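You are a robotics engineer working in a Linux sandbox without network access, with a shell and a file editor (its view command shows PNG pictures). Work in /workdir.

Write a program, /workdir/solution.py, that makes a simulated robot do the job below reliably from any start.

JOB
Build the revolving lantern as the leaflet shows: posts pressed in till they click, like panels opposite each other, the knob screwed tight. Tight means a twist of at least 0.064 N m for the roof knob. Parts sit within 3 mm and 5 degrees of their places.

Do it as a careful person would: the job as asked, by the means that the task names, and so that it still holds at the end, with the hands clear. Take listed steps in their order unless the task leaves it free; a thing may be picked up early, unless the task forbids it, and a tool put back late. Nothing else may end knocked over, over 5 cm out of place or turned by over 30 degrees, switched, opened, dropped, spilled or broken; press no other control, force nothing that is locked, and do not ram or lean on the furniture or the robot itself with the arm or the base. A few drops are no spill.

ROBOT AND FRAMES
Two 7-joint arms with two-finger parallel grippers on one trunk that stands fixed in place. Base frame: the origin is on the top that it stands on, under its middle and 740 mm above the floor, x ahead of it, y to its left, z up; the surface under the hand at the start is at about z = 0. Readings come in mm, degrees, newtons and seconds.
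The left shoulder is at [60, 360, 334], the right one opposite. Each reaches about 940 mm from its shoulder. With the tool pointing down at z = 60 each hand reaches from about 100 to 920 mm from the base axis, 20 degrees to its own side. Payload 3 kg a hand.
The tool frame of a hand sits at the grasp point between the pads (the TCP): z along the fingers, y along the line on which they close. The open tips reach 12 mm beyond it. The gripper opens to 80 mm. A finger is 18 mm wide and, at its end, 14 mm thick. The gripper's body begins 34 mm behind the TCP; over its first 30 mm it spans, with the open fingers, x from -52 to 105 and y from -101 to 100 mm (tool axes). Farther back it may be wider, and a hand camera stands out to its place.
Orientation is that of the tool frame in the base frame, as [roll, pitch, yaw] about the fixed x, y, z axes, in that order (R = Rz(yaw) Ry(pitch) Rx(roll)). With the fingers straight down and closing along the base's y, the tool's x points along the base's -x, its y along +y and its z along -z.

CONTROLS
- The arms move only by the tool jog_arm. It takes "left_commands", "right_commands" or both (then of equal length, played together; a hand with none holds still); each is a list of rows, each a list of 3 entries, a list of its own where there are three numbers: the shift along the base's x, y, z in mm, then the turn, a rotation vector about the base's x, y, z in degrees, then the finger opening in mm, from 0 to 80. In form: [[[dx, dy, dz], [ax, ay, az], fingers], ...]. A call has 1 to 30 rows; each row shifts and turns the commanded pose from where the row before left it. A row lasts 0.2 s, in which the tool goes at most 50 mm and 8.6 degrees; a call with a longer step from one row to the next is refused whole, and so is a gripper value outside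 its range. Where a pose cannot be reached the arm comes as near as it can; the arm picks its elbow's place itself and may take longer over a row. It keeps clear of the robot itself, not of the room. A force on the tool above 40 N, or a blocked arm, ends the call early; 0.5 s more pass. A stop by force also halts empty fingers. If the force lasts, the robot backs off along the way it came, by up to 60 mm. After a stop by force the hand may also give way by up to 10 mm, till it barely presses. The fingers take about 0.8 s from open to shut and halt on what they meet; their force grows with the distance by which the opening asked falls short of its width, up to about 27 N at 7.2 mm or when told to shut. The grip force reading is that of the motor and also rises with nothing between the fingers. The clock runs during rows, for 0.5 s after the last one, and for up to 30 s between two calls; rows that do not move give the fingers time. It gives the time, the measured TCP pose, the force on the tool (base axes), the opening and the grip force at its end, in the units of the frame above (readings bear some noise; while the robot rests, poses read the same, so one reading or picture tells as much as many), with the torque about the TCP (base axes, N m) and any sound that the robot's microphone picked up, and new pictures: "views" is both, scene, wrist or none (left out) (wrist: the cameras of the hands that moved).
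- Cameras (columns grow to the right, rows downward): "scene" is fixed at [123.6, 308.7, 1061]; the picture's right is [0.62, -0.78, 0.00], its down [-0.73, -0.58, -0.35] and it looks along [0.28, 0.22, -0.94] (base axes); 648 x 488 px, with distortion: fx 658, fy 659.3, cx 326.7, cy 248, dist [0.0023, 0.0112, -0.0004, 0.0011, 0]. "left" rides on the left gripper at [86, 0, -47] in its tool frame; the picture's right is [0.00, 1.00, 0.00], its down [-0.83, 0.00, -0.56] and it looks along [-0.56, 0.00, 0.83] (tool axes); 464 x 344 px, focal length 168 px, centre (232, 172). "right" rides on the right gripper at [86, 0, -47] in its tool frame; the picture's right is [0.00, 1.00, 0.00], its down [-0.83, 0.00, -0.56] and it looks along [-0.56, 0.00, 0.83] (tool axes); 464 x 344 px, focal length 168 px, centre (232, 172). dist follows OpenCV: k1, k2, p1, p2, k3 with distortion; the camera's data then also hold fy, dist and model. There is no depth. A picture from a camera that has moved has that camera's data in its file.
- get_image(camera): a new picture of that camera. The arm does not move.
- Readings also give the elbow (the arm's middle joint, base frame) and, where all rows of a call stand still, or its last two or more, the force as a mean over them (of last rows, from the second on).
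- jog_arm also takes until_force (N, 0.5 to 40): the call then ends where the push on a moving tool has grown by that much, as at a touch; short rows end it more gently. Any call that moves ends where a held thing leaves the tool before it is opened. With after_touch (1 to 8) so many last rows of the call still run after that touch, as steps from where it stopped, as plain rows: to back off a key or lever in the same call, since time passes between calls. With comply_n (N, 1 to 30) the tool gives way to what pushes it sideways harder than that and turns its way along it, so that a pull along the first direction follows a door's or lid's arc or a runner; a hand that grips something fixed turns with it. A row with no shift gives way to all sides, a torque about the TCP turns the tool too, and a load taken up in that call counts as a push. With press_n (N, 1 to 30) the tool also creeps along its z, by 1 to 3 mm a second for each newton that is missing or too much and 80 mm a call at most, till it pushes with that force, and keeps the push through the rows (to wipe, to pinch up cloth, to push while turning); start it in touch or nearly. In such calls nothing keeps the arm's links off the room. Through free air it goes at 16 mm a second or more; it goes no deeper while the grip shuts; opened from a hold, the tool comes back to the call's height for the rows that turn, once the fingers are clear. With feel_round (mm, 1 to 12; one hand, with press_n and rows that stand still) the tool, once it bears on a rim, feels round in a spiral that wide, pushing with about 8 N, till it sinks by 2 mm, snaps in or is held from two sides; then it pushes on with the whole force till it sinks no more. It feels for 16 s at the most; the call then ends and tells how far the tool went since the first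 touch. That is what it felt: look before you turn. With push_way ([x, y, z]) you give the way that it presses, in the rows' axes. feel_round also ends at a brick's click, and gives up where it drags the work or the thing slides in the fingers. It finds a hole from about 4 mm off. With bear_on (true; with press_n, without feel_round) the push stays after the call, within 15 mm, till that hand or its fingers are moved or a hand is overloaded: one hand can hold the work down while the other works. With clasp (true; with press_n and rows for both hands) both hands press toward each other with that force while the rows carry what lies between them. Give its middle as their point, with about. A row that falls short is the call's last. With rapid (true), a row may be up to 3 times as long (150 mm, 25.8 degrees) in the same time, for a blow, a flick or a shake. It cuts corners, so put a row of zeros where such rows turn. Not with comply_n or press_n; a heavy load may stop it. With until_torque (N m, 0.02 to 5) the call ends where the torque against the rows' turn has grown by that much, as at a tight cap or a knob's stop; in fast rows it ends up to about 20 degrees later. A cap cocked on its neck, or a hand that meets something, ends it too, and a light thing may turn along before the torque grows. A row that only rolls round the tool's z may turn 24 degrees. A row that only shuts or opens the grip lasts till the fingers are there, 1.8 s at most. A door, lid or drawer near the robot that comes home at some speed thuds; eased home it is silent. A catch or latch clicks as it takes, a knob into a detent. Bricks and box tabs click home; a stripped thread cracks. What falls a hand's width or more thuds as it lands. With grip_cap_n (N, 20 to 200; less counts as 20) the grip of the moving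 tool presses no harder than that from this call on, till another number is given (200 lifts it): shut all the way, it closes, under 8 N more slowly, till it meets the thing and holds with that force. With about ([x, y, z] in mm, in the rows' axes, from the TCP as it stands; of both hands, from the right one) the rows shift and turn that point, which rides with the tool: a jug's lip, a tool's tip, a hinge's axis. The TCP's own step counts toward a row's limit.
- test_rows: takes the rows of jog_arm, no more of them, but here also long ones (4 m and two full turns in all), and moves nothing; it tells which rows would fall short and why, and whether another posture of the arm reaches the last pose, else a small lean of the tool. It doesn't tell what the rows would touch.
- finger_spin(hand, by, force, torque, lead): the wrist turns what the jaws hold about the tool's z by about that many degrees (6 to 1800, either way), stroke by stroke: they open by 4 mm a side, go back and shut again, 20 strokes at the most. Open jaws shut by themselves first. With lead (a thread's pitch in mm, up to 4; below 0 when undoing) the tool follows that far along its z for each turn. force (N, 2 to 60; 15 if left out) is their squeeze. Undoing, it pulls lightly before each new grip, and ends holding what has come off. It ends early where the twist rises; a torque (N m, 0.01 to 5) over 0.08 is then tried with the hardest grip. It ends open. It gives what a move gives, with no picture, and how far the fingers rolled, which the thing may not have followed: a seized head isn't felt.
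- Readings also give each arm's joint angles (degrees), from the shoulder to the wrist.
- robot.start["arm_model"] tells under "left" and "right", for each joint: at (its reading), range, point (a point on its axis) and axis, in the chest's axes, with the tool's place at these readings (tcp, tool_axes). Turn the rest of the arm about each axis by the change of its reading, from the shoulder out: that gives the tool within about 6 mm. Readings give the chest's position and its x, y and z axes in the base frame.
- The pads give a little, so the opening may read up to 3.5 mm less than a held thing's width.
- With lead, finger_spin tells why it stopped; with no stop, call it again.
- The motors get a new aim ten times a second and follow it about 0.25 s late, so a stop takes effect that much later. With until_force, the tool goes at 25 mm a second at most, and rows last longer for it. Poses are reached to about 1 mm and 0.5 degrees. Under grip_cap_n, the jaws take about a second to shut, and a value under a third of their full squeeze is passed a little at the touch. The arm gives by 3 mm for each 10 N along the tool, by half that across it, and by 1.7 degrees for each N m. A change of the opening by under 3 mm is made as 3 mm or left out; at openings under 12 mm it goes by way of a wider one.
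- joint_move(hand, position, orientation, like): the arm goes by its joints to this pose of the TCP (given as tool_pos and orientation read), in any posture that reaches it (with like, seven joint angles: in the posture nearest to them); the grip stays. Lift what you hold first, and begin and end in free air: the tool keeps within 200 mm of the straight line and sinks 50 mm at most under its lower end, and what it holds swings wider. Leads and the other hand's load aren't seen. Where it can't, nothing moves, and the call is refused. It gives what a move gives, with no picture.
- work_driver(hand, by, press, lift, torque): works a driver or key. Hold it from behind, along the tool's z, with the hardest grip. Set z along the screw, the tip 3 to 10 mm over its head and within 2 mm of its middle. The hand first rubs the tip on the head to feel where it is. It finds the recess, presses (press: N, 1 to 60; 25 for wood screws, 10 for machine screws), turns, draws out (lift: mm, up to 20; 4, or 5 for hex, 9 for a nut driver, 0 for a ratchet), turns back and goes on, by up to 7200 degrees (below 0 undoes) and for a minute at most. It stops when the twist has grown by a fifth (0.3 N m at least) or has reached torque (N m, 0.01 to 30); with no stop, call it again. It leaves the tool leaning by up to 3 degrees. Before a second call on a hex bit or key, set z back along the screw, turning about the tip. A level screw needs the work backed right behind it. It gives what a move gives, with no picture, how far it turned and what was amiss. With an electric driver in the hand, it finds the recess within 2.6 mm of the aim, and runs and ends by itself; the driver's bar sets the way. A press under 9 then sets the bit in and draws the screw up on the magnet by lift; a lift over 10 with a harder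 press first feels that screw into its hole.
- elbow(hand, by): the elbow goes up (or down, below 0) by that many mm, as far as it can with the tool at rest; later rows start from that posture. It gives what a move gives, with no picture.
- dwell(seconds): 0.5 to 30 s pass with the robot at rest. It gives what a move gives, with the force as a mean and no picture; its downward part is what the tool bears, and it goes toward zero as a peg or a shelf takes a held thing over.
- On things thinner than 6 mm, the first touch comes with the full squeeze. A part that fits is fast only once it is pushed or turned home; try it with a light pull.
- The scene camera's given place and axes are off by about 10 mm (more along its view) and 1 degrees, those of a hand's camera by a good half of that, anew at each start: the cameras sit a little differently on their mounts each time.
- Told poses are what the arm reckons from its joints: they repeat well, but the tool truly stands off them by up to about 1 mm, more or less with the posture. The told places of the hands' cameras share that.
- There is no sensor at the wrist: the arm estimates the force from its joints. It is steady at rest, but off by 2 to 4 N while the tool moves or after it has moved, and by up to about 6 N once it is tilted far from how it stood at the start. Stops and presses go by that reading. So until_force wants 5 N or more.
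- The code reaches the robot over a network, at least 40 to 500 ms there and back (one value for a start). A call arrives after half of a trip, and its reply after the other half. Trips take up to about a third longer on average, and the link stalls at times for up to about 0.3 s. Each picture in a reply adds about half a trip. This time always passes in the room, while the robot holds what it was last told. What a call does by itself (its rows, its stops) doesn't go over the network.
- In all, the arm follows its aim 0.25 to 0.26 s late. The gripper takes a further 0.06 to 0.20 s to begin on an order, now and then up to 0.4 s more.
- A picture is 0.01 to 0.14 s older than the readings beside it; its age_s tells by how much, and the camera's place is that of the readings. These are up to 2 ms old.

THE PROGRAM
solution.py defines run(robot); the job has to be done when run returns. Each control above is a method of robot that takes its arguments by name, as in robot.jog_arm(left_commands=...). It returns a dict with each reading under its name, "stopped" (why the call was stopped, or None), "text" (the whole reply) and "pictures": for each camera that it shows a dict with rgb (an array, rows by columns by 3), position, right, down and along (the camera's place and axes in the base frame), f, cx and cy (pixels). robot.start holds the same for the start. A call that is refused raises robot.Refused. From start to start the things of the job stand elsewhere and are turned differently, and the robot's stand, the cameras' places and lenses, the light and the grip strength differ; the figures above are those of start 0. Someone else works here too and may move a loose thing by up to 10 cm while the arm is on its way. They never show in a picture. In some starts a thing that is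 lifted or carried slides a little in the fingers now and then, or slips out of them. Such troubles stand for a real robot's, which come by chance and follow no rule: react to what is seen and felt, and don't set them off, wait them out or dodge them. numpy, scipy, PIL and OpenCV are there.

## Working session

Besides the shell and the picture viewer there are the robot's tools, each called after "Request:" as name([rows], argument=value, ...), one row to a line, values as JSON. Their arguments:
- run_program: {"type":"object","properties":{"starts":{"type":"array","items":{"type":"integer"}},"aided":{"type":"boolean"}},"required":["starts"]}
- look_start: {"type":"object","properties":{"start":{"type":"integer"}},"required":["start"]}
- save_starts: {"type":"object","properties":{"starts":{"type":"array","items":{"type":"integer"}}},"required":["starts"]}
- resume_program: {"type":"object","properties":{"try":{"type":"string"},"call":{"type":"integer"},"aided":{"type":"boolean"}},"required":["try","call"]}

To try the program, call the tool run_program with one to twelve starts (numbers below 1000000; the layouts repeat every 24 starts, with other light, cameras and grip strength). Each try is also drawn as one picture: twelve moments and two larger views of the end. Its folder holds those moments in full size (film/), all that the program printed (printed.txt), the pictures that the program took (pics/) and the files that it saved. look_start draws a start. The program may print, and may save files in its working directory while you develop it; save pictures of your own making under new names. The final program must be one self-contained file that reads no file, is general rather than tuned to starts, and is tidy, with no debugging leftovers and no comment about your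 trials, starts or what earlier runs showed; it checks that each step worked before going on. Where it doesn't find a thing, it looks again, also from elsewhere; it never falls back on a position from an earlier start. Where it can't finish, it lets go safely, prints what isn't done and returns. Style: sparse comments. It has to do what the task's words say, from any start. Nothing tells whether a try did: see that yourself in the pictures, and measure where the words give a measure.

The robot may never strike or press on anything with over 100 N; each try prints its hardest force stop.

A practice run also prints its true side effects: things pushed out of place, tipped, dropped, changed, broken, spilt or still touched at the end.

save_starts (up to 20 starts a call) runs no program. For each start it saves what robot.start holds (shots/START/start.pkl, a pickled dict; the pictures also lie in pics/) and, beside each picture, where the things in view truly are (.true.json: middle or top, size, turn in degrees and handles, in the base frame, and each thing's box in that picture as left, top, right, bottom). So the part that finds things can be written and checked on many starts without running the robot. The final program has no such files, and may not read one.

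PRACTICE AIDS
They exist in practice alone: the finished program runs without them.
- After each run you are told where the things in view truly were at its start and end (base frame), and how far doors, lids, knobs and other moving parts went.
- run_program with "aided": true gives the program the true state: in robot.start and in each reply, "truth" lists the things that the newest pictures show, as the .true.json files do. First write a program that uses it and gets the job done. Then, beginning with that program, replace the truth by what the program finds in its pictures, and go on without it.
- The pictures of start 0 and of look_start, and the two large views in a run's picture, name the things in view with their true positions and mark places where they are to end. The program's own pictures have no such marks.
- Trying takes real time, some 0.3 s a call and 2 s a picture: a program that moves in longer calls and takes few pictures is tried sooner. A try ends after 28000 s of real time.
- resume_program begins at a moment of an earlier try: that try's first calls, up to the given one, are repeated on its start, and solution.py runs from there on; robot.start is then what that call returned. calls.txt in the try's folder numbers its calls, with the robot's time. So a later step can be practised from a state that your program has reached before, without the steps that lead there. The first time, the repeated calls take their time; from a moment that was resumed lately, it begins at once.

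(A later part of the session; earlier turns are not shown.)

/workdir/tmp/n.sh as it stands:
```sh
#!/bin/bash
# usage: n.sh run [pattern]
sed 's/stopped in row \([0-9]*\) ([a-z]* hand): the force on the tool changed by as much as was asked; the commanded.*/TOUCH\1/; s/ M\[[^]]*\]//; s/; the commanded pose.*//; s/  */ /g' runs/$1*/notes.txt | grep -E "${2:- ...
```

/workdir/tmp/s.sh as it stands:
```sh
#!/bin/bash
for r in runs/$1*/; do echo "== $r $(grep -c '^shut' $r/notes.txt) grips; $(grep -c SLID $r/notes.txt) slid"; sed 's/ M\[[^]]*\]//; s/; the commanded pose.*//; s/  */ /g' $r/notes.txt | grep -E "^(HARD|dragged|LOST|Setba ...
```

Request:
run_program(starts=[8,14,15,22,23,0,5,7,10,11], aided=true)

```text
start 8: the program ran to its end; ended at 775 s after 775 calls; force stops 0; side effects: none; picture: runs/046_start8/film.png
truly, at the start (base frame, mm): lantern base middle [292.0, 107.0, 11.0], turned 95.0 degrees; red lantern panel middle [246.0, 593.0, 59.0], turned -93.0 degrees; yellow lantern panel middle [326.0, 588.0, 59.0], turned -93.0 degrees; red lantern panel middle [286.0, 590.0, 59.0], turned -93.0 degrees; yellow lantern panel middle [366.0, 586.0, 59.0], turned -93.0 degrees; round lamp middle [199.0, 473.0, 12.0], turned 167.0 degrees; brass spindle middle [304.0, 482.0, 56.0], turned -94.0 degrees; picture drum middle [454.0, 146.0, 29.0], turned 160.0 degrees; top frame middle [245.0, 339.0, 6.0], turned 5.0 degrees; lantern roof middle [447.0, 341.0, 36.0], turned -89.0 degrees; grooved post middle [483.0, 468.0, 75.0], turned -94.0 degrees; grooved post middle [439.0, 471.0, 75.0], turned -94.0 degrees; grooved post middle [394.0, 475.0, 75.0], turned -94.0 degrees; grooved post middle [349.0, 478.0, 75.0], turned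 -94.0 degrees; lantern leaflet middle [635.0, 261.0, 133.0], turned -88.0 degrees; feed guide middle [421.0, -145.0, 46.0], turned -90.0 degrees
truly, at the end (base frame, mm): lantern base middle [292.0, 107.0, 11.0], turned 95.0 degrees; red lantern panel middle [246.0, 593.0, 59.0], turned -93.0 degrees; yellow lantern panel middle [326.0, 588.0, 59.0], turned -93.0 degrees; red lantern panel middle [286.0, 590.0, 59.0], turned -93.0 degrees; yellow lantern panel middle [366.0, 586.0, 59.0], turned -93.0 degrees; round lamp middle [293.0, 107.0, 26.0], turned 32.0 degrees; picture drum middle [293.0, 106.0, 87.0], turned -106.0 degrees; top frame middle [245.0, 339.0, 6.0], turned 5.0 degrees; lantern roof middle [447.0, 342.0, 36.0], turned -91.0 degrees; grooved post middle [376.0, 236.0, 9.0], turned 69.0 degrees; grooved post middle [439.0, 472.0, 75.0], turned -94.0 degrees; grooved post middle [394.0, 475.0, 75.0], turned -94.0 degrees; grooved post middle [349.0, 478.0, 75.0], turned -94.0 degrees

start 14: the program ran to its end; ended at 2996 s after 1674 calls; force stops 1, the hardest at 40 N; side effects: none; picture: runs/046_start14/film.png
truly, at the start (base frame, mm): lantern base middle [216.0, 210.0, 11.0], turned -136.0 degrees; red lantern panel middle [415.0, 691.0, 59.0], turned -102.0 degrees; yellow lantern panel middle [493.0, 673.0, 59.0], turned -102.0 degrees; red lantern panel middle [454.0, 682.0, 59.0], turned -102.0 degrees; yellow lantern panel middle [532.0, 665.0, 59.0], turned -102.0 degrees; round lamp middle [156.0, 655.0, 12.0], turned 98.0 degrees; brass spindle middle [171.0, 573.0, 56.0], turned -89.0 degrees; picture drum middle [429.0, 146.0, 29.0], turned -67.0 degrees; top frame middle [268.0, 440.0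, 6.0], turned 169.0 degrees; lantern roof middle [440.0, 380.0, 36.0], turned -178.0 degrees; grooved post middle [351.0, 576.0, 75.0], turned -89.0 degrees; grooved post middle [306.0, 575.0, 75.0], turned -89.0 degrees; grooved post middle [261.0, 574.0, 75.0], turned -89.0 degrees; grooved post middle [216.0, 574.0, 75.0], turned -89.0 degrees; roof knob middle [490.0, 513.0, 13.0], turned -102.0 degrees; feed guide middle [421.0, -45.0, 46.0], turned -90.0 degrees
truly, at the end (base frame, mm): lantern base middle [387.0, 187.0, 11.0], turned -136.0 degrees; red lantern panel middle [349.0, 226.0, 76.0], turned 44.0 degrees; top frame middle [387.0, 187.0, 138.0], turned 133.0 degrees; lantern roof middle [387.0, 187.0, 172.0], turned -137.0 degrees; grooved post middle [388.0, 263.0, 78.0], turned -135.0 degrees; grooved post middle [311.0, 189.0, 78.0], turned -136.0 degrees; roof knob middle [387.0, 187.0, 215.0], turned 110.0 degrees

start 15: the program ran to its end; ended at 1111 s after 596 calls; force stops 6, the hardest at 53 N; side effects: none; picture: runs/046_start15/film.png
truly, at the start (base frame, mm): lantern base middle [261.0, 185.0, 11.0], turned -43.0 degrees; red lantern panel middle [352.0, 675.0, 59.0], turned -90.0 degrees; yellow lantern panel middle [432.0, 675.0, 59.0], turned -90.0 degrees; red lantern panel middle [392.0, 675.0, 59.0], turned -90.0 degrees; yellow lantern panel middle [472.0, 675.0, 59.0], turned -90.0 degrees; round lamp middle [549.0, 682.0, 12.0], turned 122.0 degrees; brass spindle middle [213.0, 554.0, 56.0], turned -87.0 degrees; picture drum middle [417.0, 193.0, 29.0], turned 48.0 degrees; top frame middle [244.0, 396.0, 6.0], turned 12.0 degrees; lantern roof middle [420.0, 395.0, 36.0], turned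 81.0 degrees; grooved post middle [392.0, 562.0, 75.0], turned -87.0 degrees; grooved post middle [347.0, 560.0, 75.0], turned -87.0 degrees; grooved post middle [302.0, 558.0, 75.0], turned -87.0 degrees; grooved post middle [258.0, 556.0, 75.0], turned -87.0 degrees; roof knob middle [184.0, 617.0, 13.0], turned 11.0 degrees; feed guide middle [421.0, -45.0, 46.0], turned -90.0 degrees
truly, at the end (base frame, mm): lantern base middle [405.0, 214.0, 11.0], turned -41.0 degrees; red lantern panel middle [446.0, 179.0, 76.0], turned 49.0 degrees; yellow lantern panel middle [437.0, 672.0, 59.0], turned -86.0 degrees; red lantern panel middle [364.0, 249.0, 76.0], turned -131.0 degrees; yellow lantern panel middle [521.0, 453.0, 41.0], turned -95.0 degrees; round lamp middle [405.0, 215.0, 26.0], turned 72.0 degrees; brass spindle middle [405.0, 215.0, 72.0], turned 78.0 degrees; picture drum middle [404.0, 216.0, 87.0], turned 95.0 degrees; top frame middle [244.0, 396.0, 6.0], turned 12.0 degrees; lantern roof middle [420.0, 395.0, 36.0], turned 81.0 degrees; grooved post middle [481.0, 219.0, 78.0], turned -132.0 degrees; grooved post middle [400.0, 290.0, 78.0], turned -131.0 degrees; grooved post middle [329.0, 209.0, 78.0], turned -131.0 degrees; grooved post middle [410.0, 138.0, 78.0], turned 139.0 degrees; roof knob middle [184.0, 617.0, 13.0], turned 11.0 degrees

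start 22: the program ran to its end; ended at 1412 s after 2951 calls; force stops 0; side effects: none; picture: runs/046_start22/film.png
truly, at the start (base frame, mm): lantern base middle [199.0, -163.0, 11.0], turned -6.0 degrees; red lantern panel middle [445.0, 248.0, 59.0], turned -77.0 degrees; yellow lantern panel middle [523.0, 266.0, 59.0], turned -77.0 degrees; red lantern panel middle [484.0, 257.0, 59.0], turned -77.0 degrees; yellow lantern panel middle [562.0, 274.0, 59.0], turned -77.0 degrees; round lamp middle [294.0, 300.0, 12.0], turned -159.0 degrees; brass spindle middle [162.0, 234.0, 56.0], turned -93.0 degrees; picture drum middle [481.0, -171.0, 29.0], turned 165.0 degrees; top frame middle [179.0, 65.0, 6.0], turned -37.0 degrees; lantern roof middle [430.0, 28.0, 36.0], turned -91.0 degrees; grooved post middle [342.0, 225.0, 75.0], turned -93.0 degrees; grooved post middle [297.0, 228.0, 75.0], turned -93.0 degrees; grooved post middle [252.0, 230.0, 75.0], turned -93.0 degrees; grooved post middle [207.0, 232.0, 75.0], turned -93.0 degrees; roof knob middle [226.0, 323.0, 13.0], turned -6.0 degrees; lantern leaflet middle [644.0, -36.0, 133.0], turned -93.0 degrees
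truly, at the end (base frame, mm): lantern base middle [199.0, -163.0, 11.0], turned -5.0 degrees; red lantern panel middle [146.0, -158.0, 76.0], turned -95.0 degrees; yellow lantern panel middle [523.0, 266.0, 59.0], turned -78.0 degrees; red lantern panel middle [253.0, -168.0, 76.0], turned -95.0 degrees; yellow lantern panel middle [204.0, -109.0, 76.0], turned 175.0 degrees; round lamp middle [200.0, -164.0, 26.0], turned 97.0 degrees; picture drum middle [200.0, -164.0, 87.0], turned 129.0 degrees; top frame middle [179.0, 65.0, 6.0], turned -37.0 degrees; lantern roof middle [430.0, 28.0, 36.0], turned -91.0 degrees; grooved post middle [150.0, -105.0, 78.0], turned 175.0 degrees; grooved post middle [248.0, -222.0, 78.0], turned 175.0 degrees; grooved post middle [140.0, -213.0, 78.0], turned -5.0 degrees; grooved post middle [257.0, -114.0, 78.0], turned -95.0 degrees; roof knob middle [226.0, 323.0, 13.0], turned -6.0 degrees

start 23: the program ran to its end; ended at 1008 s after 498 calls; force stops 1, the hardest at 40 N; side effects: none; picture: runs/046_start23/film.png
truly, at the start (base frame, mm): lantern base middle [207.0, -102.0, 11.0], turned -148.0 degrees; red lantern panel middle [366.0, 345.0, 59.0], turned -88.0 degrees; yellow lantern panel middle [446.0, 348.0, 59.0], turned -88.0 degrees; red lantern panel middle [406.0, 347.0, 59.0], turned -88.0 degrees; yellow lantern panel middle [486.0, 349.0, 59.0], turned -88.0 degrees; round lamp middle [240.0, 413.0, 12.0], turned 122.0 degrees; brass spindle middle [333.0, 242.0, 56.0], turned -95.0 degrees; picture drum middle [422.0, -131.0, 29.0], turned 30.0 degrees; top frame middle [128.0, 109.0, 6.0], turned 174.0 degrees; lantern roof middle [456.0, 100.0, 36.0], turned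 76.0 degrees; grooved post middle [513.0, 225.0, 75.0], turned -95.0 degrees; grooved post middle [468.0, 230.0, 75.0], turned -95.0 degrees; grooved post middle [423.0, 234.0, 75.0], turned -95.0 degrees; grooved post middle [378.0, 238.0, 75.0], turned -95.0 degrees; roof knob middle [268.0, 136.0, 13.0], turned 53.0 degrees; lantern leaflet middle [650.0, -7.0, 133.0], turned -89.0 degrees
truly, at the end (base frame, mm): lantern base middle [206.0, -103.0, 11.0], turned -148.0 degrees; red lantern panel middle [360.0, 346.0, 59.0], turned -88.0 degrees; yellow lantern panel middle [446.0, 348.0, 59.0], turned -88.0 degrees; red lantern panel middle [406.0, 347.0, 59.0], turned -88.0 degrees; yellow lantern panel middle [486.0, 349.0, 59.0], turned -88.0 degrees; round lamp middle [205.0, -104.0, 26.0], turned 156.0 degrees; picture drum middle [205.0, -104.0, 87.0], turned -169.0 degrees; top frame middle [128.0, 109.0, 6.0], turned 174.0 degrees; lantern roof middle [456.0, 100.0, 36.0], turned 76.0 degrees; grooved post middle [224.0, -29.0, 78.0], turned -148.0 degrees; grooved post middle [281.0, -120.0, 78.0], turned 122.0 degrees; grooved post middle [132.0, -86.0, 78.0], turned 122.0 degrees; grooved post middle [189.0, -177.0, 78.0], turned 122.0 degrees; roof knob middle [268.0, 136.0, 13.0], turned 53.0 degrees

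start 0: the program ran to its end; ended at 1834 s after 835 calls; force stops 1, the hardest at 40 N; side effects: none; picture: runs/046_start0/film.png
truly, at the start (base frame, mm): lantern base middle [344.0, 285.0, 11.0], turned -150.0 degrees; red lantern panel middle [450.0, 713.0, 59.0], turned -71.0 degrees; yellow lantern panel middle [526.0, 739.0, 59.0], turned -71.0 degrees; red lantern panel middle [488.0, 726.0, 59.0], turned -71.0 degrees; yellow lantern panel middle [564.0, 752.0, 59.0], turned -71.0 degrees; round lamp middle [315.0, 811.0, 12.0], turned -50.0 degrees; brass spindle middle [162.0, 666.0, 56.0], turned -85.0 degrees; picture drum middle [491.0, 307.0, 29.0], turned 103.0 degrees; top frame middle [219.0, 514.0, 6.0], turned 68.0 degrees; lantern roof middle [443.0, 513.0, 36.0], turned -94.0 degrees; grooved post middle [342.0, 680.0, 75.0], turned -85.0 degrees; grooved post middle [297.0, 677.0, 75.0], turned -85.0 degrees; grooved post middle [252.0, 673.0, 75.0], turned -85.0 degrees; grooved post middle [207.0, 669.0, 75.0], turned -85.0 degrees; roof knob middle [259.0, 748.0, 13.0], turned 168.0 degrees; feed guide middle [421.0, 55.0, 46.0], turned -90.0 degrees
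truly, at the end (base frame, mm): lantern base middle [417.0, 275.0, 11.0], turned -150.0 degrees; yellow lantern panel middle [369.0, 248.0, 76.0], turned -60.0 degrees; top frame middle [416.0, 274.0, 138.0], turned 29.0 degrees; lantern roof middle [419.0, 281.0, 179.0], turned -166.0 degrees; grooved post middle [397.0, 201.0, 78.0], turned 120.0 degrees; grooved post middle [343.0, 295.0, 78.0], turned -60.0 degrees; grooved post middle [437.0, 349.0, 78.0], turned -151.0 degrees; roof knob middle [418.0, 277.0, 221.0], turned 86.0 degrees

start 5: the program ran to its end; ended at 1367 s after 760 calls; force stops 0; side effects: none; picture: runs/046_start5/film.png
truly, at the start (base frame, mm): lantern base middle [214.0, -11.0, 11.0], turned -74.0 degrees; red lantern panel middle [398.0, 473.0, 59.0], turned -87.0 degrees; yellow lantern panel middle [478.0, 477.0, 59.0], turned -87.0 degrees; red lantern panel middle [438.0, 475.0, 59.0], turned -87.0 degrees; yellow lantern panel middle [518.0, 479.0, 59.0], turned -87.0 degrees; round lamp middle [165.0, 451.0, 12.0], turned -175.0 degrees; brass spindle middle [285.0, 380.0, 56.0], turned -97.0 degrees; picture drum middle [331.0, 245.0, 29.0], turned -149.0 degrees; top frame middle [190.0, 222.0, 6.0], turned -162.0 degrees; lantern roof middle [460.0, 233.0, 36.0], turned 2.0 degrees; grooved post middle [463.0, 357.0, 75.0], turned -97.0 degrees; grooved post middle [419.0, 363.0, 75.0], turned -97.0 degrees; grooved post middle [374.0, 369.0, 75.0], turned -97.0 degrees; grooved post middle [329.0, 375.0, 75.0], turned -97.0 degrees; roof knob middle [241.0, 484.0, 13.0], turned 167.0 degrees; lantern leaflet middle [649.0, 99.0, 133.0], turned -91.0 degrees
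truly, at the end (base frame, mm): lantern base middle [214.0, -11.0, 11.0], turned -74.0 degrees; red lantern panel middle [200.0, 41.0, 76.0], turned -164.0 degrees; yellow lantern panel middle [266.0, 4.0, 76.0], turned -74.0 degrees; top frame middle [214.0, -11.0, 138.0], turned -165.0 degrees; lantern roof middle [214.0, -11.0, 172.0], turned 17.0 degrees; grooved post middle [281.0, -48.0, 78.0], turned 106.0 degrees; grooved post middle [147.0, 26.0, 78.0], turned -74.0 degrees; grooved post middle [251.0, 56.0, 78.0], turned -164.0 degrees; roof knob middle [214.0, -11.0, 215.0], turned 13.0 degrees

start 7: the program ran to its end; ended at 1458 s after 960 calls; force stops 0; side effects: none; picture: runs/046_start7/film.png
truly, at the start (base frame, mm): lantern base middle [182.0, 47.0, 11.0], turned -151.0 degrees; red lantern panel middle [346.0, 468.0, 59.0], turned -73.0 degrees; yellow lantern panel middle [422.0, 492.0, 59.0], turned -73.0 degrees; red lantern panel middle [384.0, 480.0, 59.0], turned -73.0 degrees; yellow lantern panel middle [461.0, 503.0, 59.0], turned -73.0 degrees; round lamp middle [523.0, 404.0, 12.0], turned 99.0 degrees; brass spindle middle [240.0, 360.0, 56.0], turned -90.0 degrees; picture drum middle [380.0, -59.0, 29.0], turned -116.0 degrees; top frame middle [256.0, 245.0, 6.0], turned -93.0 degrees; lantern roof middle [423.0, 164.0, 36.0], turned 79.0 degrees; grooved post middle [420.0, 360.0, 75.0], turned -90.0 degrees; grooved post middle [375.0, 360.0, 75.0], turned -90.0 degrees; grooved post middle [330.0, 360.0, 75.0], turned -90.0 degrees; grooved post middle [285.0, 360.0, 75.0], turned -90.0 degrees; roof knob middle [161.0, 427.0, 13.0], turned 155.0 degrees; lantern leaflet middle [631.0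, 136.0, 133.0], turned -93.0 degrees
truly, at the end (base frame, mm): lantern base middle [228.0, -19.0, 11.0], turned -154.0 degrees; yellow lantern panel middle [276.0, 4.0, 76.0], turned -64.0 degrees; red lantern panel middle [205.0, 29.0, 76.0], turned -154.0 degrees; top frame middle [229.0, -19.0, 138.0], turned 116.0 degrees; lantern roof middle [229.0, -18.0, 172.0], turned 26.0 degrees; grooved post middle [156.0, 6.0, 78.0], turned -64.0 degrees; grooved post middle [253.0, 53.0, 78.0], turned -154.0 degrees; roof knob middle [146.0, 374.0, 12.0], turned 64.0 degrees

start 10: the program ran to its end; ended at 1327 s after 640 calls; force stops 0; side effects: none; picture: runs/046_start10/film.png
truly, at the start (base frame, mm): lantern base middle [245.0, -61.0, 11.0], turned -159.0 degrees; red lantern panel middle [443.0, 326.0, 59.0], turned -60.0 degrees; yellow lantern panel middle [512.0, 367.0, 59.0], turned -60.0 degrees; red lantern panel middle [478.0, 346.0, 59.0], turned -60.0 degrees; yellow lantern panel middle [547.0, 387.0, 59.0], turned -60.0 degrees; round lamp middle [247.0, 377.0, 12.0], turned -139.0 degrees; brass spindle middle [188.0, 271.0, 56.0], turned -91.0 degrees; picture drum middle [412.0, -72.0, 29.0], turned 36.0 degrees; top frame middle [275.0, 120.0, 6.0], turned -90.0 degrees; lantern roof middle [444.0, 120.0, 36.0], turned 15.0 degrees; grooved post middle [368.0, 268.0, 75.0], turned -91.0 degrees; grooved post middle [323.0, 269.0, 75.0], turned -91.0 degrees; grooved post middle [278.0, 269.0, 75.0], turned -91.0 degrees; grooved post middle [233.0, 270.0, 75.0], turned -91.0 degrees; roof knob middle [107.0, 141.0, 13.0], turned -144.0 degrees; lantern leaflet middle [654.0, 41.0, 133.0], turned -89.0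 degrees
truly, at the end (base frame, mm): lantern base middle [246.0, -61.0, 11.0], turned -159.0 degrees; top frame middle [246.0, -61.0, 138.0], turned -69.0 degrees; lantern roof middle [246.0, -61.0, 172.0], turned -158.0 degrees; grooved post middle [277.0, 9.0, 78.0], turned -70.0 degrees; grooved post middle [176.0, -30.0, 78.0], turned 111.0 degrees; roof knob middle [246.0, -61.0, 215.0], turned -86.0 degrees

start 11: the program ran to its end; ended at 1395 s after 671 calls; force stops 0; side effects: none; picture: runs/046_start11/film.png
truly, at the start (base frame, mm): lantern base middle [219.0, -39.0, 11.0], turned 179.0 degrees; red lantern panel middle [470.0, 326.0, 59.0], turned -88.0 degrees; yellow lantern panel middle [550.0, 329.0, 59.0], turned -88.0 degrees; red lantern panel middle [510.0, 327.0, 59.0], turned -88.0 degrees; yellow lantern panel middle [590.0, 330.0, 59.0], turned -88.0 degrees; round lamp middle [493.0, 425.0, 12.0], turned -30.0 degrees; brass spindle middle [233.0, 282.0, 56.0], turned -97.0 degrees; picture drum middle [394.0, -115.0, 29.0], turned -150.0 degrees; top frame middle [213.0, 127.0, 6.0], turned -92.0 degrees; lantern roof middle [446.0, 50.0, 36.0], turned 73.0 degrees; grooved post middle [412.0, 260.0, 75.0], turned -97.0 degrees; grooved post middle [367.0, 266.0, 75.0], turned -97.0 degrees; grooved post middle [322.0, 271.0, 75.0], turned -97.0 degrees; grooved post middle [278.0, 276.0, 75.0], turned -97.0 degrees; roof knob middle [233.0, 424.0, 13.0], turned 133.0 degrees; lantern leaflet middle [656.0, 53.0, 133.0], turned -90.0 degrees
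truly, at the end (base frame, mm): lantern base middle [219.0, -39.0, 11.0], turned 179.0 degrees; yellow lantern panel middle [165.0, -39.0, 76.0], turned -91.0 degrees; red lantern panel middle [220.0, 14.0, 76.0], turned 179.0 degrees; yellow lantern panel middle [273.0, -41.0, 76.0], turned -91.0 degrees; top frame middle [219.0, -40.0, 138.0], turned 178.0 degrees; lantern roof middle [219.0, -40.0, 172.0], turned 0.0 degrees; grooved post middle [274.0, 13.0, 78.0], turned -92.0 degrees; grooved post middle [272.0, -95.0, 78.0], turned -1.0 degrees; grooved post middle [164.0, -92.0, 78.0], turned -92.0 degrees; grooved post middle [166.0, 16.0, 78.0], turned -92.0 degrees; roof knob middle [219.0, -40.0, 215.0], turned 22.0 degrees
```

```bash
cd /workdir; tmp/s.sh 046 170 | grep -v "^knob" | uniq | awk '/no way to bring/{c++; if(c>2){skip=1; next}} skip&&/^found/{skip=0; next} /^==/{c=0} {print}'
```

```text
== runs/046_start0/ 24 grips; 1 slid
HARD jog_arm t220 left [347. 284. 38.] ['stopped in row 5 (left hand): the force on the tool passed its limit at 40 N (the readings are from after the stop)
dragged [420. 276.] l t403 [493.8 257.2 119. ] F[-1.1 0.7 -0.7] gap 18.0/27 
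found knob [260.18 748.12 12.72] 92.00
found knob [420.22 524.76 18. ] 0.00
Setback: the knob is not tight on the roof
found knob [414.71 274.86 216.14] 0.01
Setback: the base is not seen where it was
found base [415.74 274.4 -0. ] 0.00
found knob [415.5 273.49 215.69] 0.03
Setback: the knob does not sit right
found knob [570.77 307.37 20.57] 84.83
Setback: the knob could not be reached: the knob is not where it was
found knob [604.21 273.59 25.04] 73.68
<run_path>.Failed: the knob is not to be found
doubts ['the drum may not stand upright']
== runs/046_start10/ 17 grips; 0 slid
found knob [107.95 141.08 12.8 ] 91.99
found knob [415.23 106.31 12.75] 92.01
found knob [406.04 117.69 18. ] 0.00
MISS knob 10.90
DONE
doubts []
== runs/046_start11/ 18 grips; 2 slid
MISS lamp 5.68
LOST frame r t861 [215.5 180.3 144.6] F[ 0.3 1.1 -2.3] gap 0.0/16 stopped in row 5 (right hand): the held thing left the tool
Setback: the frame is not in the fingers
found frame [213.01 157.78 0. ] 0.00
found knob [233.3 423.45 12.82] 91.99
found knob [412.96 102.61 12.79] 92.01
found knob [416.7 87.92 18. ] 0.00
MISS knob 11.13
DONE
doubts []
== runs/046_start14/ 48 grips; 0 slid
dragged [396. 180.] l t398 [471.6 178. 119.7] F[-2.4 1.6 1.6] gap 18.0/23 
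short l t425 [216.7 574. 182.9] F[-0.3 1.5 -1.2] gap 36.0/0 left hand out of reach, approached as far as the arm can: row 1 (row 1: the arm would meet the robot's body; s
Setback: the post could not be reached: the left hand could not get to [217. 573. 169.]
found post [216.49 573.82 75.2 ] 0.07
HARD jog_arm t892 left [440. 380. 56.] ['stopped in row 2 (left hand): the force on the tool passed its limit at 40 N (the readings are from after the stop)
found knob [489.96 512.97 12.85] 91.99
Setback: the knob could not be reached: the knob is not where it was
found knob [520. 593.99 11.29] 114.62
found knob [406.07 427.65 10.72] 113.19
found knob [665.58 621.46 11.54] 113.95
found knob [278.55 688.19 11.18] 114.28
found knob [647.53 621.63 11.35] 114.17
found knob [278.27 689.19 11.04] 114.45
found knob [666.07 618.24 11.8 ] 113.48
found knob [440.37 484.33 11.59] 113.47
Setback: there is no way to bring the knob to its place
found knob [440.14 484.45 11.4 ] 113.45
found knob [646.22 620.46 11.19] 113.91
found knob [278.59 689.36 11.62] 114.38
found knob [665.46 619.18 11.63] 113.22
found knob [439.76 483.43 11.92] 113.23
found knob [645.72 615.82 11.26] 114.16
found knob [278.65 688.14 11.98] 114.25
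found knob [648.93 620.7 11.03] 114.31
Setback: there is no way to bring the knob to its place
found knob [648.85 620.62 10.96] 113.95
found knob [278.54 689.34 10.99] 114.21
found knob [663.28 619.53 11.2 ] 113.24
found knob [278.71 690.66 11.35] 114.51
found knob [646.66 619.7 11.33] 113.68
found knob [278.67 688.22 11.56] 114.40
found knob [664.69 619.5 11.44] 113.17
found knob [278.58 689.36 11.34] 113.95
found knob [647.29 620.2 10.79] 114.24
found knob [279.12 689.68 11.02] 114.26
found knob [666.56 619.73 11.56] 113.67
HARD jog_arm t2334 left [665. 625. 14.] ['the left forearm leant on something, up to 15 N']
found knob [279.28 689.72 11.05] 114.22
found knob [648.25 620.46 11.25] 113.95
found knob [278.51 689.21 11.4 ] 114.05
found knob [662.31 621.52 11.93] 113.27
found knob [278.06 689.62 11.98] 114.34
found knob [648.54 624.25 12.8 ] 92.01
found knob [277.98 691.05 12.77] 92.01
found knob [655.07 655.75 18. ] 0.00
DONE
doubts []
== runs/046_start15/ 12 grips; 0 slid
dragged [408. 216.] l t404 [483.6 218.9 120. ] F[-1.3 -0.2 -0.6] gap 18.0/41 
LOST panel l t652 [349. 673.5 146.2] F[ 1.3 1.1 -1.4] gap 0.0/32 stopped in row 6 (left hand): the held thing left the tool
Setback: the panel is not in the fingers
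found panel [351.32 677.07 4.74] 4.99
LOST panel l t802 [501.6 445.2 279.6] F[ 1.9 -0.1 -1.7] gap 0.0/32 heard: thud | stopped in row 8 (left hand): the held thing left the tool
Setback: the panel is not in the fingers
found panel [487.1 456.04 -0.24] 40.68
HARD jog_arm t830 left [590. 447. 291.] ['stopped in row 3 (left hand): the force on the tool passed its limit at 44 N (the readings are from after the stop)
short l t830 [589.6 447.3 291. ] F[ 0.6 1.1 -0.5] gap 18.4/0 stopped in row 3 (left hand): the force on the tool passed its limit at 44 N (the readings are from after the
Setback: the left hand could not get to [589. 447. 271.]
found panel [357.65 421.79 15.87] 90.70
Setback: there is no way to bring the panel to its place
found panel [487.44 455.61 -0.25] 40.52
HARD jog_arm t987 left [590. 447. 291.] ['stopped in row 3 (left hand): the force on the tool passed its limit at 44 N (the readings are from after the stop)
short l t987 [589.5 447.4 291.2] F[ 1.9 -0.3 -2. ] gap 18.0/0 stopped in row 3 (left hand): the force on the tool passed its limit at 44 N (the readings are from after th
Setback: the left hand could not get to [589. 447. 271.]
found panel [487.18 455.71 -0.68] 40.68
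HARD jog_arm t1015 left [590. 446. 292.] ['stopped in row 3 (left hand): the force on the tool passed its limit at 48 N (the readings are from after the stop)
short l t1015 [589.6 446.1 291.6] F[-0.1 0.3 -2.2] gap 18.0/0 stopped in row 3 (left hand): the force on the tool passed its limit at 48 N (the readings are from after th
Setback: the left hand could not get to [589. 447. 271.]
found panel [486.87 455.89 -0.13] 40.80
HARD jog_arm t1043 left [591. 447. 289.] ['stopped in row 3 (left hand): the force on the tool passed its limit at 53 N (the readings are from after the stop)
short l t1043 [591. 446.6 288.8] F[ 1.7 0.4 -1.4] gap 18.4/0 stopped in row 3 (left hand): the force on the tool passed its limit at 53 N (the readings are from after the
Setback: the left hand could not get to [589. 446. 271.]
found panel [487.13 455.95 -0.43] 40.66
HARD jog_arm t1070 left [589. 447. 292.] ['stopped in row 3 (left hand): the force on the tool passed its limit at 41 N (the readings are from after the stop)
short l t1070 [588.6 447. 291.9] F[ 1.9 1. -3. ] gap 18.4/0 stopped in row 3 (left hand): the force on the tool passed its limit at 41 N (the readings are from after the 
Setback: the left hand could not get to [589. 447. 271.]
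found panel [487.22 455.71 -0.18] 40.49
HARD jog_arm t1098 left [590. 448. 290.] ['stopped in row 3 (left hand): the force on the tool passed its limit at 46 N (the readings are from after the stop)
short l t1098 [589.8 447.8 290. ] F[-0.5 -0.7 -0.8] gap 18.4/0 stopped in row 3 (left hand): the force on the tool passed its limit at 46 N (the readings are from after t
Setback: the left hand could not get to [588. 447. 271.]
<run_path>.Failed: the panel could not be fitted: the left hand could not get to [588. 447. 271.]
doubts []
== runs/046_start22/ 10 grips; 1 slid
Setback: there is no way to bring the panel to its place
found panel [519.74 264.97 5.1 ] 3.17
Setback: there is no way to bring the panel to its place
found panel [519.6 264.94 5.01] 3.18
doubts []
== runs/046_start23/ 8 grips; 0 slid
MISS lamp 8.72
MISS lamp 8.31
MISS lamp 8.32
MISS spindle 17.28
HARD jog_arm t418 left [225. -31. 144.] ['stopped in row 2 (left hand): the force on the tool passed its limit at 40 N (the readings are from after the stop)
LOST panel r t624 [363.5 346.2 137.2] F[-1.3 0.3 -0.8] gap 0.0/28 stopped in row 5 (right hand): the held thing left the tool
Setback: the panel is not in the fingers
Setback: there is no way to bring the panel to its place
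found panel [483.14 136.7 15.13] 89.65
Setback: there is no way to bring the panel to its place
found panel [447.03 154.28 37.42] 88.52
<run_path>.Failed: the panel is not to be found
doubts []
== runs/046_start5/ 16 grips; 1 slid
Setback: the frame could not be reached: the frame is not where it was
found frame [182.2 151.27 0. ] 0.00
found knob [241. 484.27 12.84] 91.99
found knob [386.65 155.79 12.77] 92.01
found knob [396.24 149.14 18. ] 0.00
DONE
doubts []
== runs/046_start7/ 16 grips; 1 slid
MISS lamp 5.11
dragged [228. -24.] l t474 [302.5 -44.4 119.3] F[-0.6 1.7 2. ] gap 18.2/25 
found knob [160.96 426.19 12.81] 92.00
LOST knob l t1180 [164.9 431.3 20.4] F[ 0.1 1.1 -1.2] gap 0.0/17 
Setback: the knob is not in the fingers
found knob [145.99 373.29 12.78] 92.00
Setback: there is no way to bring the knob to its place
found knob [145.32 373.3 12.81] 92.00
Setback: there is no way to bring the knob to its place
found knob [145.56 372.71 12.8 ] 92.00
doubts []
== runs/046_start8/ 4 grips; 2 slid
short l t202 [202.3 474.9 126.9] F[-0.7 -1.7 -2.4] gap 51.6/0 left hand out of reach, approached as far as the arm can: row 1 (row 1: the arm would meet the robot's body;
Setback: the lamp could not be reached: the left hand could not get to [203. 475. 79.]
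JOINT MOVE left hand would fall short: row 2, 3, 4 (row 2: the arm would meet the robot's body; short by 186.0 mm and 0.0 degrees; another posture of the arm reaches the 
short l t322 [184.3 541.8 118.9] F[-0.5 0.4 0.3] gap 51.6/0 left hand out of reach, approached as far as the arm can: row 1 (row 1: the arm would meet the robot's body; s
Setback: the lamp could not be reached: the left hand could not get to [194. 506. 78.]
found lamp [198.71 471.72 12. ] 0.00
Setback: the drum could not be reached: the drum is not where it was
found drum [414.95 217.93 29. ] 0.00
LOST post l t560 [450.2 191. 277.9] F[-0.6 0.6 0.7] gap 0.0/26 heard: thud | stopped in row 17 (left hand): the held thing left the tool
Setback: the post is not in the fingers
found post [246.77 -46.32 16.68] 89.10
<run_path>.Failed: the post is not to be found
doubts []
```

```bash
cd /workdir; tmp/n.sh 046_start0 "." 200 | grep -v -E "^(posture| no)" > tmp/x.txt; grep -n -B8 -A4 "^HARD" tmp/x.txt; grep -n -E "leaning drum|truth picture drum|gap 5\.[0-9]" tmp/x.txt | cut -c1-120 | tail -40 | head -34; sed -n '/seat frame/,$p' tmp/x.txt | grep -v -E "leaning|truth (picture|lantern base)" | grep -A28 "held roof" | head -64
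```

```text
41-#9 held lamp 0.62 1.27 1.41
42- err lamp [0. 0.7 1.4] tilt 1 0.4
43-#10 lantern [-0.11 -0.52 -0.11 0.04 0.01 0. ] 0.99
44-off [-0.61 -0.16 -0.63] [-0.32 0.24 0.1 ]
45-#11 held lamp 0.62 1.27 1.41
46- err lamp [0.2 0.8 1.7] tilt 0 0.1
47-#12 lantern [ 0.24 0. -0.06 0.04 0.01 -0. ] 0.99
48-off [-0.4 -0.04 -0.34] [-0.02 -0.11 0.1 ]
49:HARD jog_arm t220 left [347. 284. 38.] ['stopped in row 5 (left hand): the force on the tool passed its limit at 40 N (the readings are from after the stop)
50-in 15.79 l t220 [347.4 283.5 37.7] F[ 0.2 -0.6 0.8] gap 35.2/27 stopped in row 5 (left hand): the force on the tool passed its limit at 40 N (the readings are from after the stop)
51-press l t223 [347.7 283.4 37.7] F[-0.7 -1. 7.1] gap 35.2/27 
52- truth lantern base [344.0, 285.0, 11.0] -150.00 0 [0.0, 22.0]
53- truth round lamp [344.0, 284.0, 26.0] -150.00 0 [14.0, 38.0]
225: truth picture drum [419.0, 273.0, 87.0] -96.00 5 [55.0, 118.0]
227:#81 leaning drum [-0.3 0.87 0.64 1.28 3.55 -0. ] 0.92
228:#82 leaning drum [-0.62 1.2 1.05 1.66 3.8 0. ] 0.91
230:shut r t610 [422.1 271.3 129.5] F[-0.9 1.1 0.9] gap 5.9/0 
232:#84 leaning drum [-0.62 1.01 0.42 0.42 -0.73 0. ] 0.84
234: truth picture drum [414.0, 274.0, 87.0] -96.00 0 [58.0, 116.0]
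260: truth picture drum [419.0, 273.0, 87.0] -95.00 5 [56.0, 118.0]
299: truth picture drum [420.0, 274.0, 87.0] -96.00 5 [55.0, 118.0]
329: truth picture drum [420.0, 274.0, 87.0] -96.00 5 [55.0, 118.0]
362: truth picture drum [420.0, 274.0, 87.0] -96.00 5 [55.0, 118.0]
386: truth picture drum [420.0, 274.0, 87.0] -96.00 5 [55.0, 118.0]
391:#140 leaning drum [-0.13 0.62 0.59 0.73 3.34 -0. ] 0.84
393: truth picture drum [420.0, 274.0, 87.0] -96.00 5 [55.0, 118.0]
395:#141 leaning drum [ 0.06 -0.07 0.3 -0.1 3.85 -0. ] 0.92
396:#142 leaning drum [-0.12 0.13 0.5 0.04 3.95 -0. ] 0.87
400:#144 leaning drum [-0.43 -0.09 0.2 1.76 1.89 0. ] 0.91
402: truth picture drum [419.0, 272.0, 87.0] -97.00 4 [55.0, 119.0]
404:#145 leaning drum [-0.4 0.24 0.51 2.26 2.45 -0. ] 0.94
405:#146 leaning drum [-0.55 0.22 0.86 2.07 2.47 0. ] 0.94
407:shut l t906 [422.4 270.1 129.7] F[ 0.7 -0.9 -0.7] gap 5.1/0 
409:#148 leaning drum [-0.33 0.21 0.44 -0.95 2.73 -0. ] 0.92
411: truth picture drum [419.0, 275.0, 87.0] -96.00 4 [56.0, 118.0]
413:#149 leaning drum [ 0.31 0.48 0.13 -1.44 2.5 -0. ] 0.92
414:#150 leaning drum [-0.01 0.69 0.18 -1.11 2.43 -0. ] 0.92
416:shut l t927 [423.1 274.7 129.4] F[ 0.4 0.3 -1.5] gap 5.9/0 
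418:#152 leaning drum [-0.23 -0.14 0.13 1.7 2.37 0. ] 0.90
420: truth picture drum [419.0, 272.0, 87.0] -96.00 4 [55.0, 119.0]
422:#153 leaning drum [-0.36 0.01 0.53 2.17 2.94 0. ] 0.92
423:#154 leaning drum [-0.63 0.09 0.99 2.11 3.07 -0. ] 0.92
427:#156 leaning drum [-0.44 0.36 0.43 -0.86 2.95 -0. ] 0.89
429: truth picture drum [420.0, 275.0, 87.0] -96.00 4 [56.0, 118.0]
431:#157 leaning drum [ 0.06 0.25 0.19 -1.27 2.74 -0. ] 0.91
432:#158 leaning drum [-0.1 0.48 -0.02 -1.01 2.69 -0. ] 0.91
434:shut l t969 [423.8 274.7 129.1] F[-0.6 0.6 -0.8] gap 5.5/0 
#166 held roof 0.83 1.59 1.59
 err roof [-0.4 0.3 0.1] tilt 1 0.6
#167 lantern [-2.18 0.65 0.01 -0.01 0.02 0.14] 0.80
#168 held roof 0.83 1.58 1.58
 err roof [-0.6 0.4 -0.4] tilt 0 0.1
#169 lantern [-0.14 -0. -0.5 0.05 -0.07 0.09] 0.85
off [ 0.79 -0.11 0.13] [-0.04 0.05 -0.34]
#170 held roof 0.83 1.55 1.55
 err roof [-1.1 0.5 -0.4] tilt 0 0.1
#171 lantern [-0.04 0.18 -0.5 0.05 -0.08 -0.01] 0.83
off [ 0.06 -0.13 0.14] [-0.03 0.05 -0.31]
in 135.95 l t1030 [416.9 275.1 191. ] F[ 0.5 1. -1.5] gap 22.0/27 TOUCH5
 truth lantern roof [416.0, 276.0, 172.0] 31.00 0 [136.0, 208.0]
#172 lantern [ 0.4 -0.28 0.21 -0.06 0.13 0.14] 0.90
#173 refit roof [ 0.61 0.31 -0.15 -0.01 0.01 0.09] 0.95
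seat roof 0.95 [-0.69 0.04 -0.15] [-0. -0.01 0.09]
#174 search knob [[0.91, 0.81, 92.0], [0.91, 0.81, 92.0]] [278.13 749.41 13.35]
 truth roof knob [259.0, 748.0, 13.0] 168.00 90 [0.0, 26.0]
found knob [260.18 748.12 12.72] 92.00
== left 0.89 tilt 22 yaw -176 [0. 0.] 
== stand 40.00 [407.15 528. 19.07] 26.00
#175 refit knob [-1.39 0.4 -0.27 -0.18 2.19 0.96] 0.85
#176 refit knob [-0.36 -0.37 0.48 -0.07 0.81 -0.11] 0.86
down [ 0.52 -0.37 0.46] l t1071 [264.3 748.2 16.1] F[-0.4 1.2 -1.8] gap 45.1/0 
shut l t1072 [264.3 748.2 16.1] F[-0.3 1.4 -1.7] gap 25.3/27 
set l t1083 [407.7 528.1 18.5] F[ 0.9 -0.7 0.2] gap 25.3/27 
#177 search knob [[0.92, 0.88, 0.0]] [420.22 524.76 -0. ]
 truth roof knob [419.0, 525.0, 18.0] -8.00 0 [0.0, 36.0]
found knob [420.22 524.76 18. ] 0.00
== left 0.87 tilt 0 yaw 180 [0. 0.] 
#178 refit knob [-0.65 0.4 -0. 0. -0. -0. ] 0.98
#179 refit knob [ 0.08 -0.2 0.05 0. -0.01 -0. ] 0.94
down [-0.25 0.24 -0.05] l t1122 [419.9 525.2 14.6] F[ 1.5 0.8 -1. ] gap 44.0/0 
shut l t1123 [419.9 525.2 14.6] F[ 1.5 0.9 -1. ] gap 25.1/27 
== left 0.86 tilt 0 yaw 111 [0. 0.] 
#180 held knob 0.80 1.71 1.73
```

```bash
cd /workdir; sed -n '/#180 held knob/,$p' tmp/x.txt | head -32; sed -n '226,234p;391,412p' tmp/x.txt; python3 dev/see.py 046_start0 184f,186f,140f,141f 4 400; grep -n "#18[4-9]" tmp/x.txt
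```

```text
#180 held knob 0.80 1.71 1.73
 err knob [ 1.3 -0.3 -0.2] tilt 0 1.3
#181 lantern [ 1.14 0.54 0.36 0.04 -0.03 -0.11] 0.92
#182 held knob 0.74 1.62 1.68
 err knob [0.5 0. 0.1] tilt 1 0.1
#183 lantern [-0.29 0.36 0.33 0.05 -0.04 -0. ] 0.92
off [-0.69 0.13 -0.1 ] [0.07 0.04 0.05]
#184 held knob 0.81 1.75 1.70
 err knob [-0.2 -0.6 0.7] tilt 1 0.4
#185 lantern [ 0.13 -0. 0.38 0.04 -0.02 0.01] 0.89
off [-0.53 0.31 0.52] [0.03 0.4 0.04]
in 203.24 l t1140 [417.1 274.8 217.2] F[ 0.7 0.6 -1. ] gap 25.1/27 TOUCH4
spin l t1209 [416. 274.5 215.3] F[ 0.2 0.2 -0.3] gap 40.0/0 fingers rolled: 1080.0 | strokes: 7
#186 refit knob [-0.96 1.6 0.04 -0. -0. 0. ] 0.30
#187 refit knob [-1.9 0.68 -0.03 -0. 0. 0. ] 0.51
#188 refit knob [ 0.32 -0.15 0.1 -0. 0. -0. ] 0.36
#189 refit knob [-1.85 -0.63 0.07 0. 0. -0. ] 0.84
#190 refit knob [-1.51 -1.31 -0.49 0. 0.01 -0. ] 0.84
#191 refit knob [-0.37 -2.96 -0.36 0. 0. -0. ] 0.52
#192 refit knob [-0.73 -1.08 -0.11 0. -0. 0. ] 0.20
#193 refit knob [ 0.65 0.25 0.08 0. 0. -0. ] 0.23
knob 0.84 [-1.85 -0.63 3.07]
 truth roof knob [416.0, 276.0, 218.0] -83.00 0 [200.0, 236.0]
spin l t1276 [414.2 275.3 213.2] F[ 1.4 0. -0.1] gap 38.9/0 fingers rolled: 900.0 | strokes: 6
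#194 refit knob [-0.22 -1.11 -0.14 -0. 0. 0. ] 0.16
#195 refit knob [ 0.2 -0.1 -0.12 -0. 0. -0. ] 0.20
#196 refit knob [-0.68 -1.45 0.19 0. 0. -0. ] 0.28
#197 refit knob [ 0.17 -1.84 -0.18 0. 0. -0. ] 0.23
#198 refit knob [-0.54 1.5 0.18 -0. 0. -0. ] 0.29
#199 refit knob [-0.1 0.11 -0.18 -0. 0. 0. ] 0.28
#200 refit knob [ 0.48 -0.19 -0. -0. 0. -0. ] 0.25
#201 refit knob [ 1.39 -0.89 -0.13 -0. 0. 0. ] 0.28
== right 4.98 tilt 3 yaw -109 [0. 0.] 
#81 leaning drum [-0.3 0.87 0.64 1.28 3.55 -0. ] 0.92
#82 leaning drum [-0.62 1.2 1.05 1.66 3.8 0. ] 0.91
down [-0.12 -0.2 0.04] r t609 [422. 271.3 129.4] F[-1. 1.1 1. ] gap 22.0/0 
shut r t610 [422.1 271.3 129.5] F[-0.9 1.1 0.9] gap 5.9/0 
#83 lantern [-0.63 -0.12 0.13 -0.01 0.01 -0.09] 0.86
#84 leaning drum [-0.62 1.01 0.42 0.42 -0.73 0. ] 0.84
 truth lantern base [414.0, 274.0, 11.0] -149.00 0 [0.0, 22.0]
 truth picture drum [414.0, 274.0, 87.0] -96.00 0 [58.0, 116.0]
#140 leaning drum [-0.13 0.62 0.59 0.73 3.34 -0. ] 0.84
 truth lantern base [416.0, 275.0, 11.0] -149.00 0 [0.0, 22.0]
 truth picture drum [420.0, 274.0, 87.0] -96.00 5 [55.0, 118.0]
== left 5.53 tilt 10 yaw 81 [0. 0.] 
#141 leaning drum [ 0.06 -0.07 0.3 -0.1 3.85 -0. ] 0.92
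#142 leaning drum [-0.12 0.13 0.5 0.04 3.95 -0. ] 0.87
down [-0.31 0.07 -0.36] l t885 [424.7 273.4 130.7] F[-0.6 -0.5 0.4] gap 22.2/0 
shut l t886 [424.6 273.5 130.7] F[ 0. 0.7 -0.8] gap 4.6/0 
#143 lantern [ 1.06 0.66 0.18 0.05 -0.05 -0.07] 0.80
#144 leaning drum [-0.43 -0.09 0.2 1.76 1.89 0. ] 0.91
 truth lantern base [416.0, 275.0, 11.0] -149.00 0 [0.0, 22.0]
 truth picture drum [419.0, 272.0, 87.0] -97.00 4 [55.0, 119.0]
== left 5.00 tilt 3 yaw 41 [0. 0.] 
#145 leaning drum [-0.4 0.24 0.51 2.26 2.45 -0. ] 0.94
#146 leaning drum [-0.55 0.22 0.86 2.07 2.47 0. ] 0.94
down [ 0.15 -0.21 0.19] l t905 [422.4 270.1 129.7] F[ 0.4 -0.2 -0.1] gap 21.6/0 
shut l t906 [422.4 270.1 129.7] F[ 0.7 -0.9 -0.7] gap 5.1/0 
#147 lantern [-0.02 -0.76 0.14 0.04 -0.02 0. ] 0.77
#148 leaning drum [-0.33 0.21 0.44 -0.95 2.73 -0. ] 0.92
 truth lantern base [416.0, 275.0, 11.0] -149.00 0 [0.0, 22.0]
 truth picture drum [419.0, 275.0, 87.0] -96.00 4 [56.0, 118.0]
== left 5.19 tilt 3 yaw 101 [0. 0.] 
495:#184 held knob 0.81 1.75 1.70
497:#185 lantern [ 0.13 -0. 0.38 0.04 -0.02 0.01] 0.89
501:#186 refit knob [-0.96 1.6 0.04 -0. -0. 0. ] 0.30
502:#187 refit knob [-1.9 0.68 -0.03 -0. 0. 0. ] 0.51
503:#188 refit knob [ 0.32 -0.15 0.1 -0. 0. -0. ] 0.36
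504:#189 refit knob [-1.85 -0.63 0.07 0. 0. -0. ] 0.84
```

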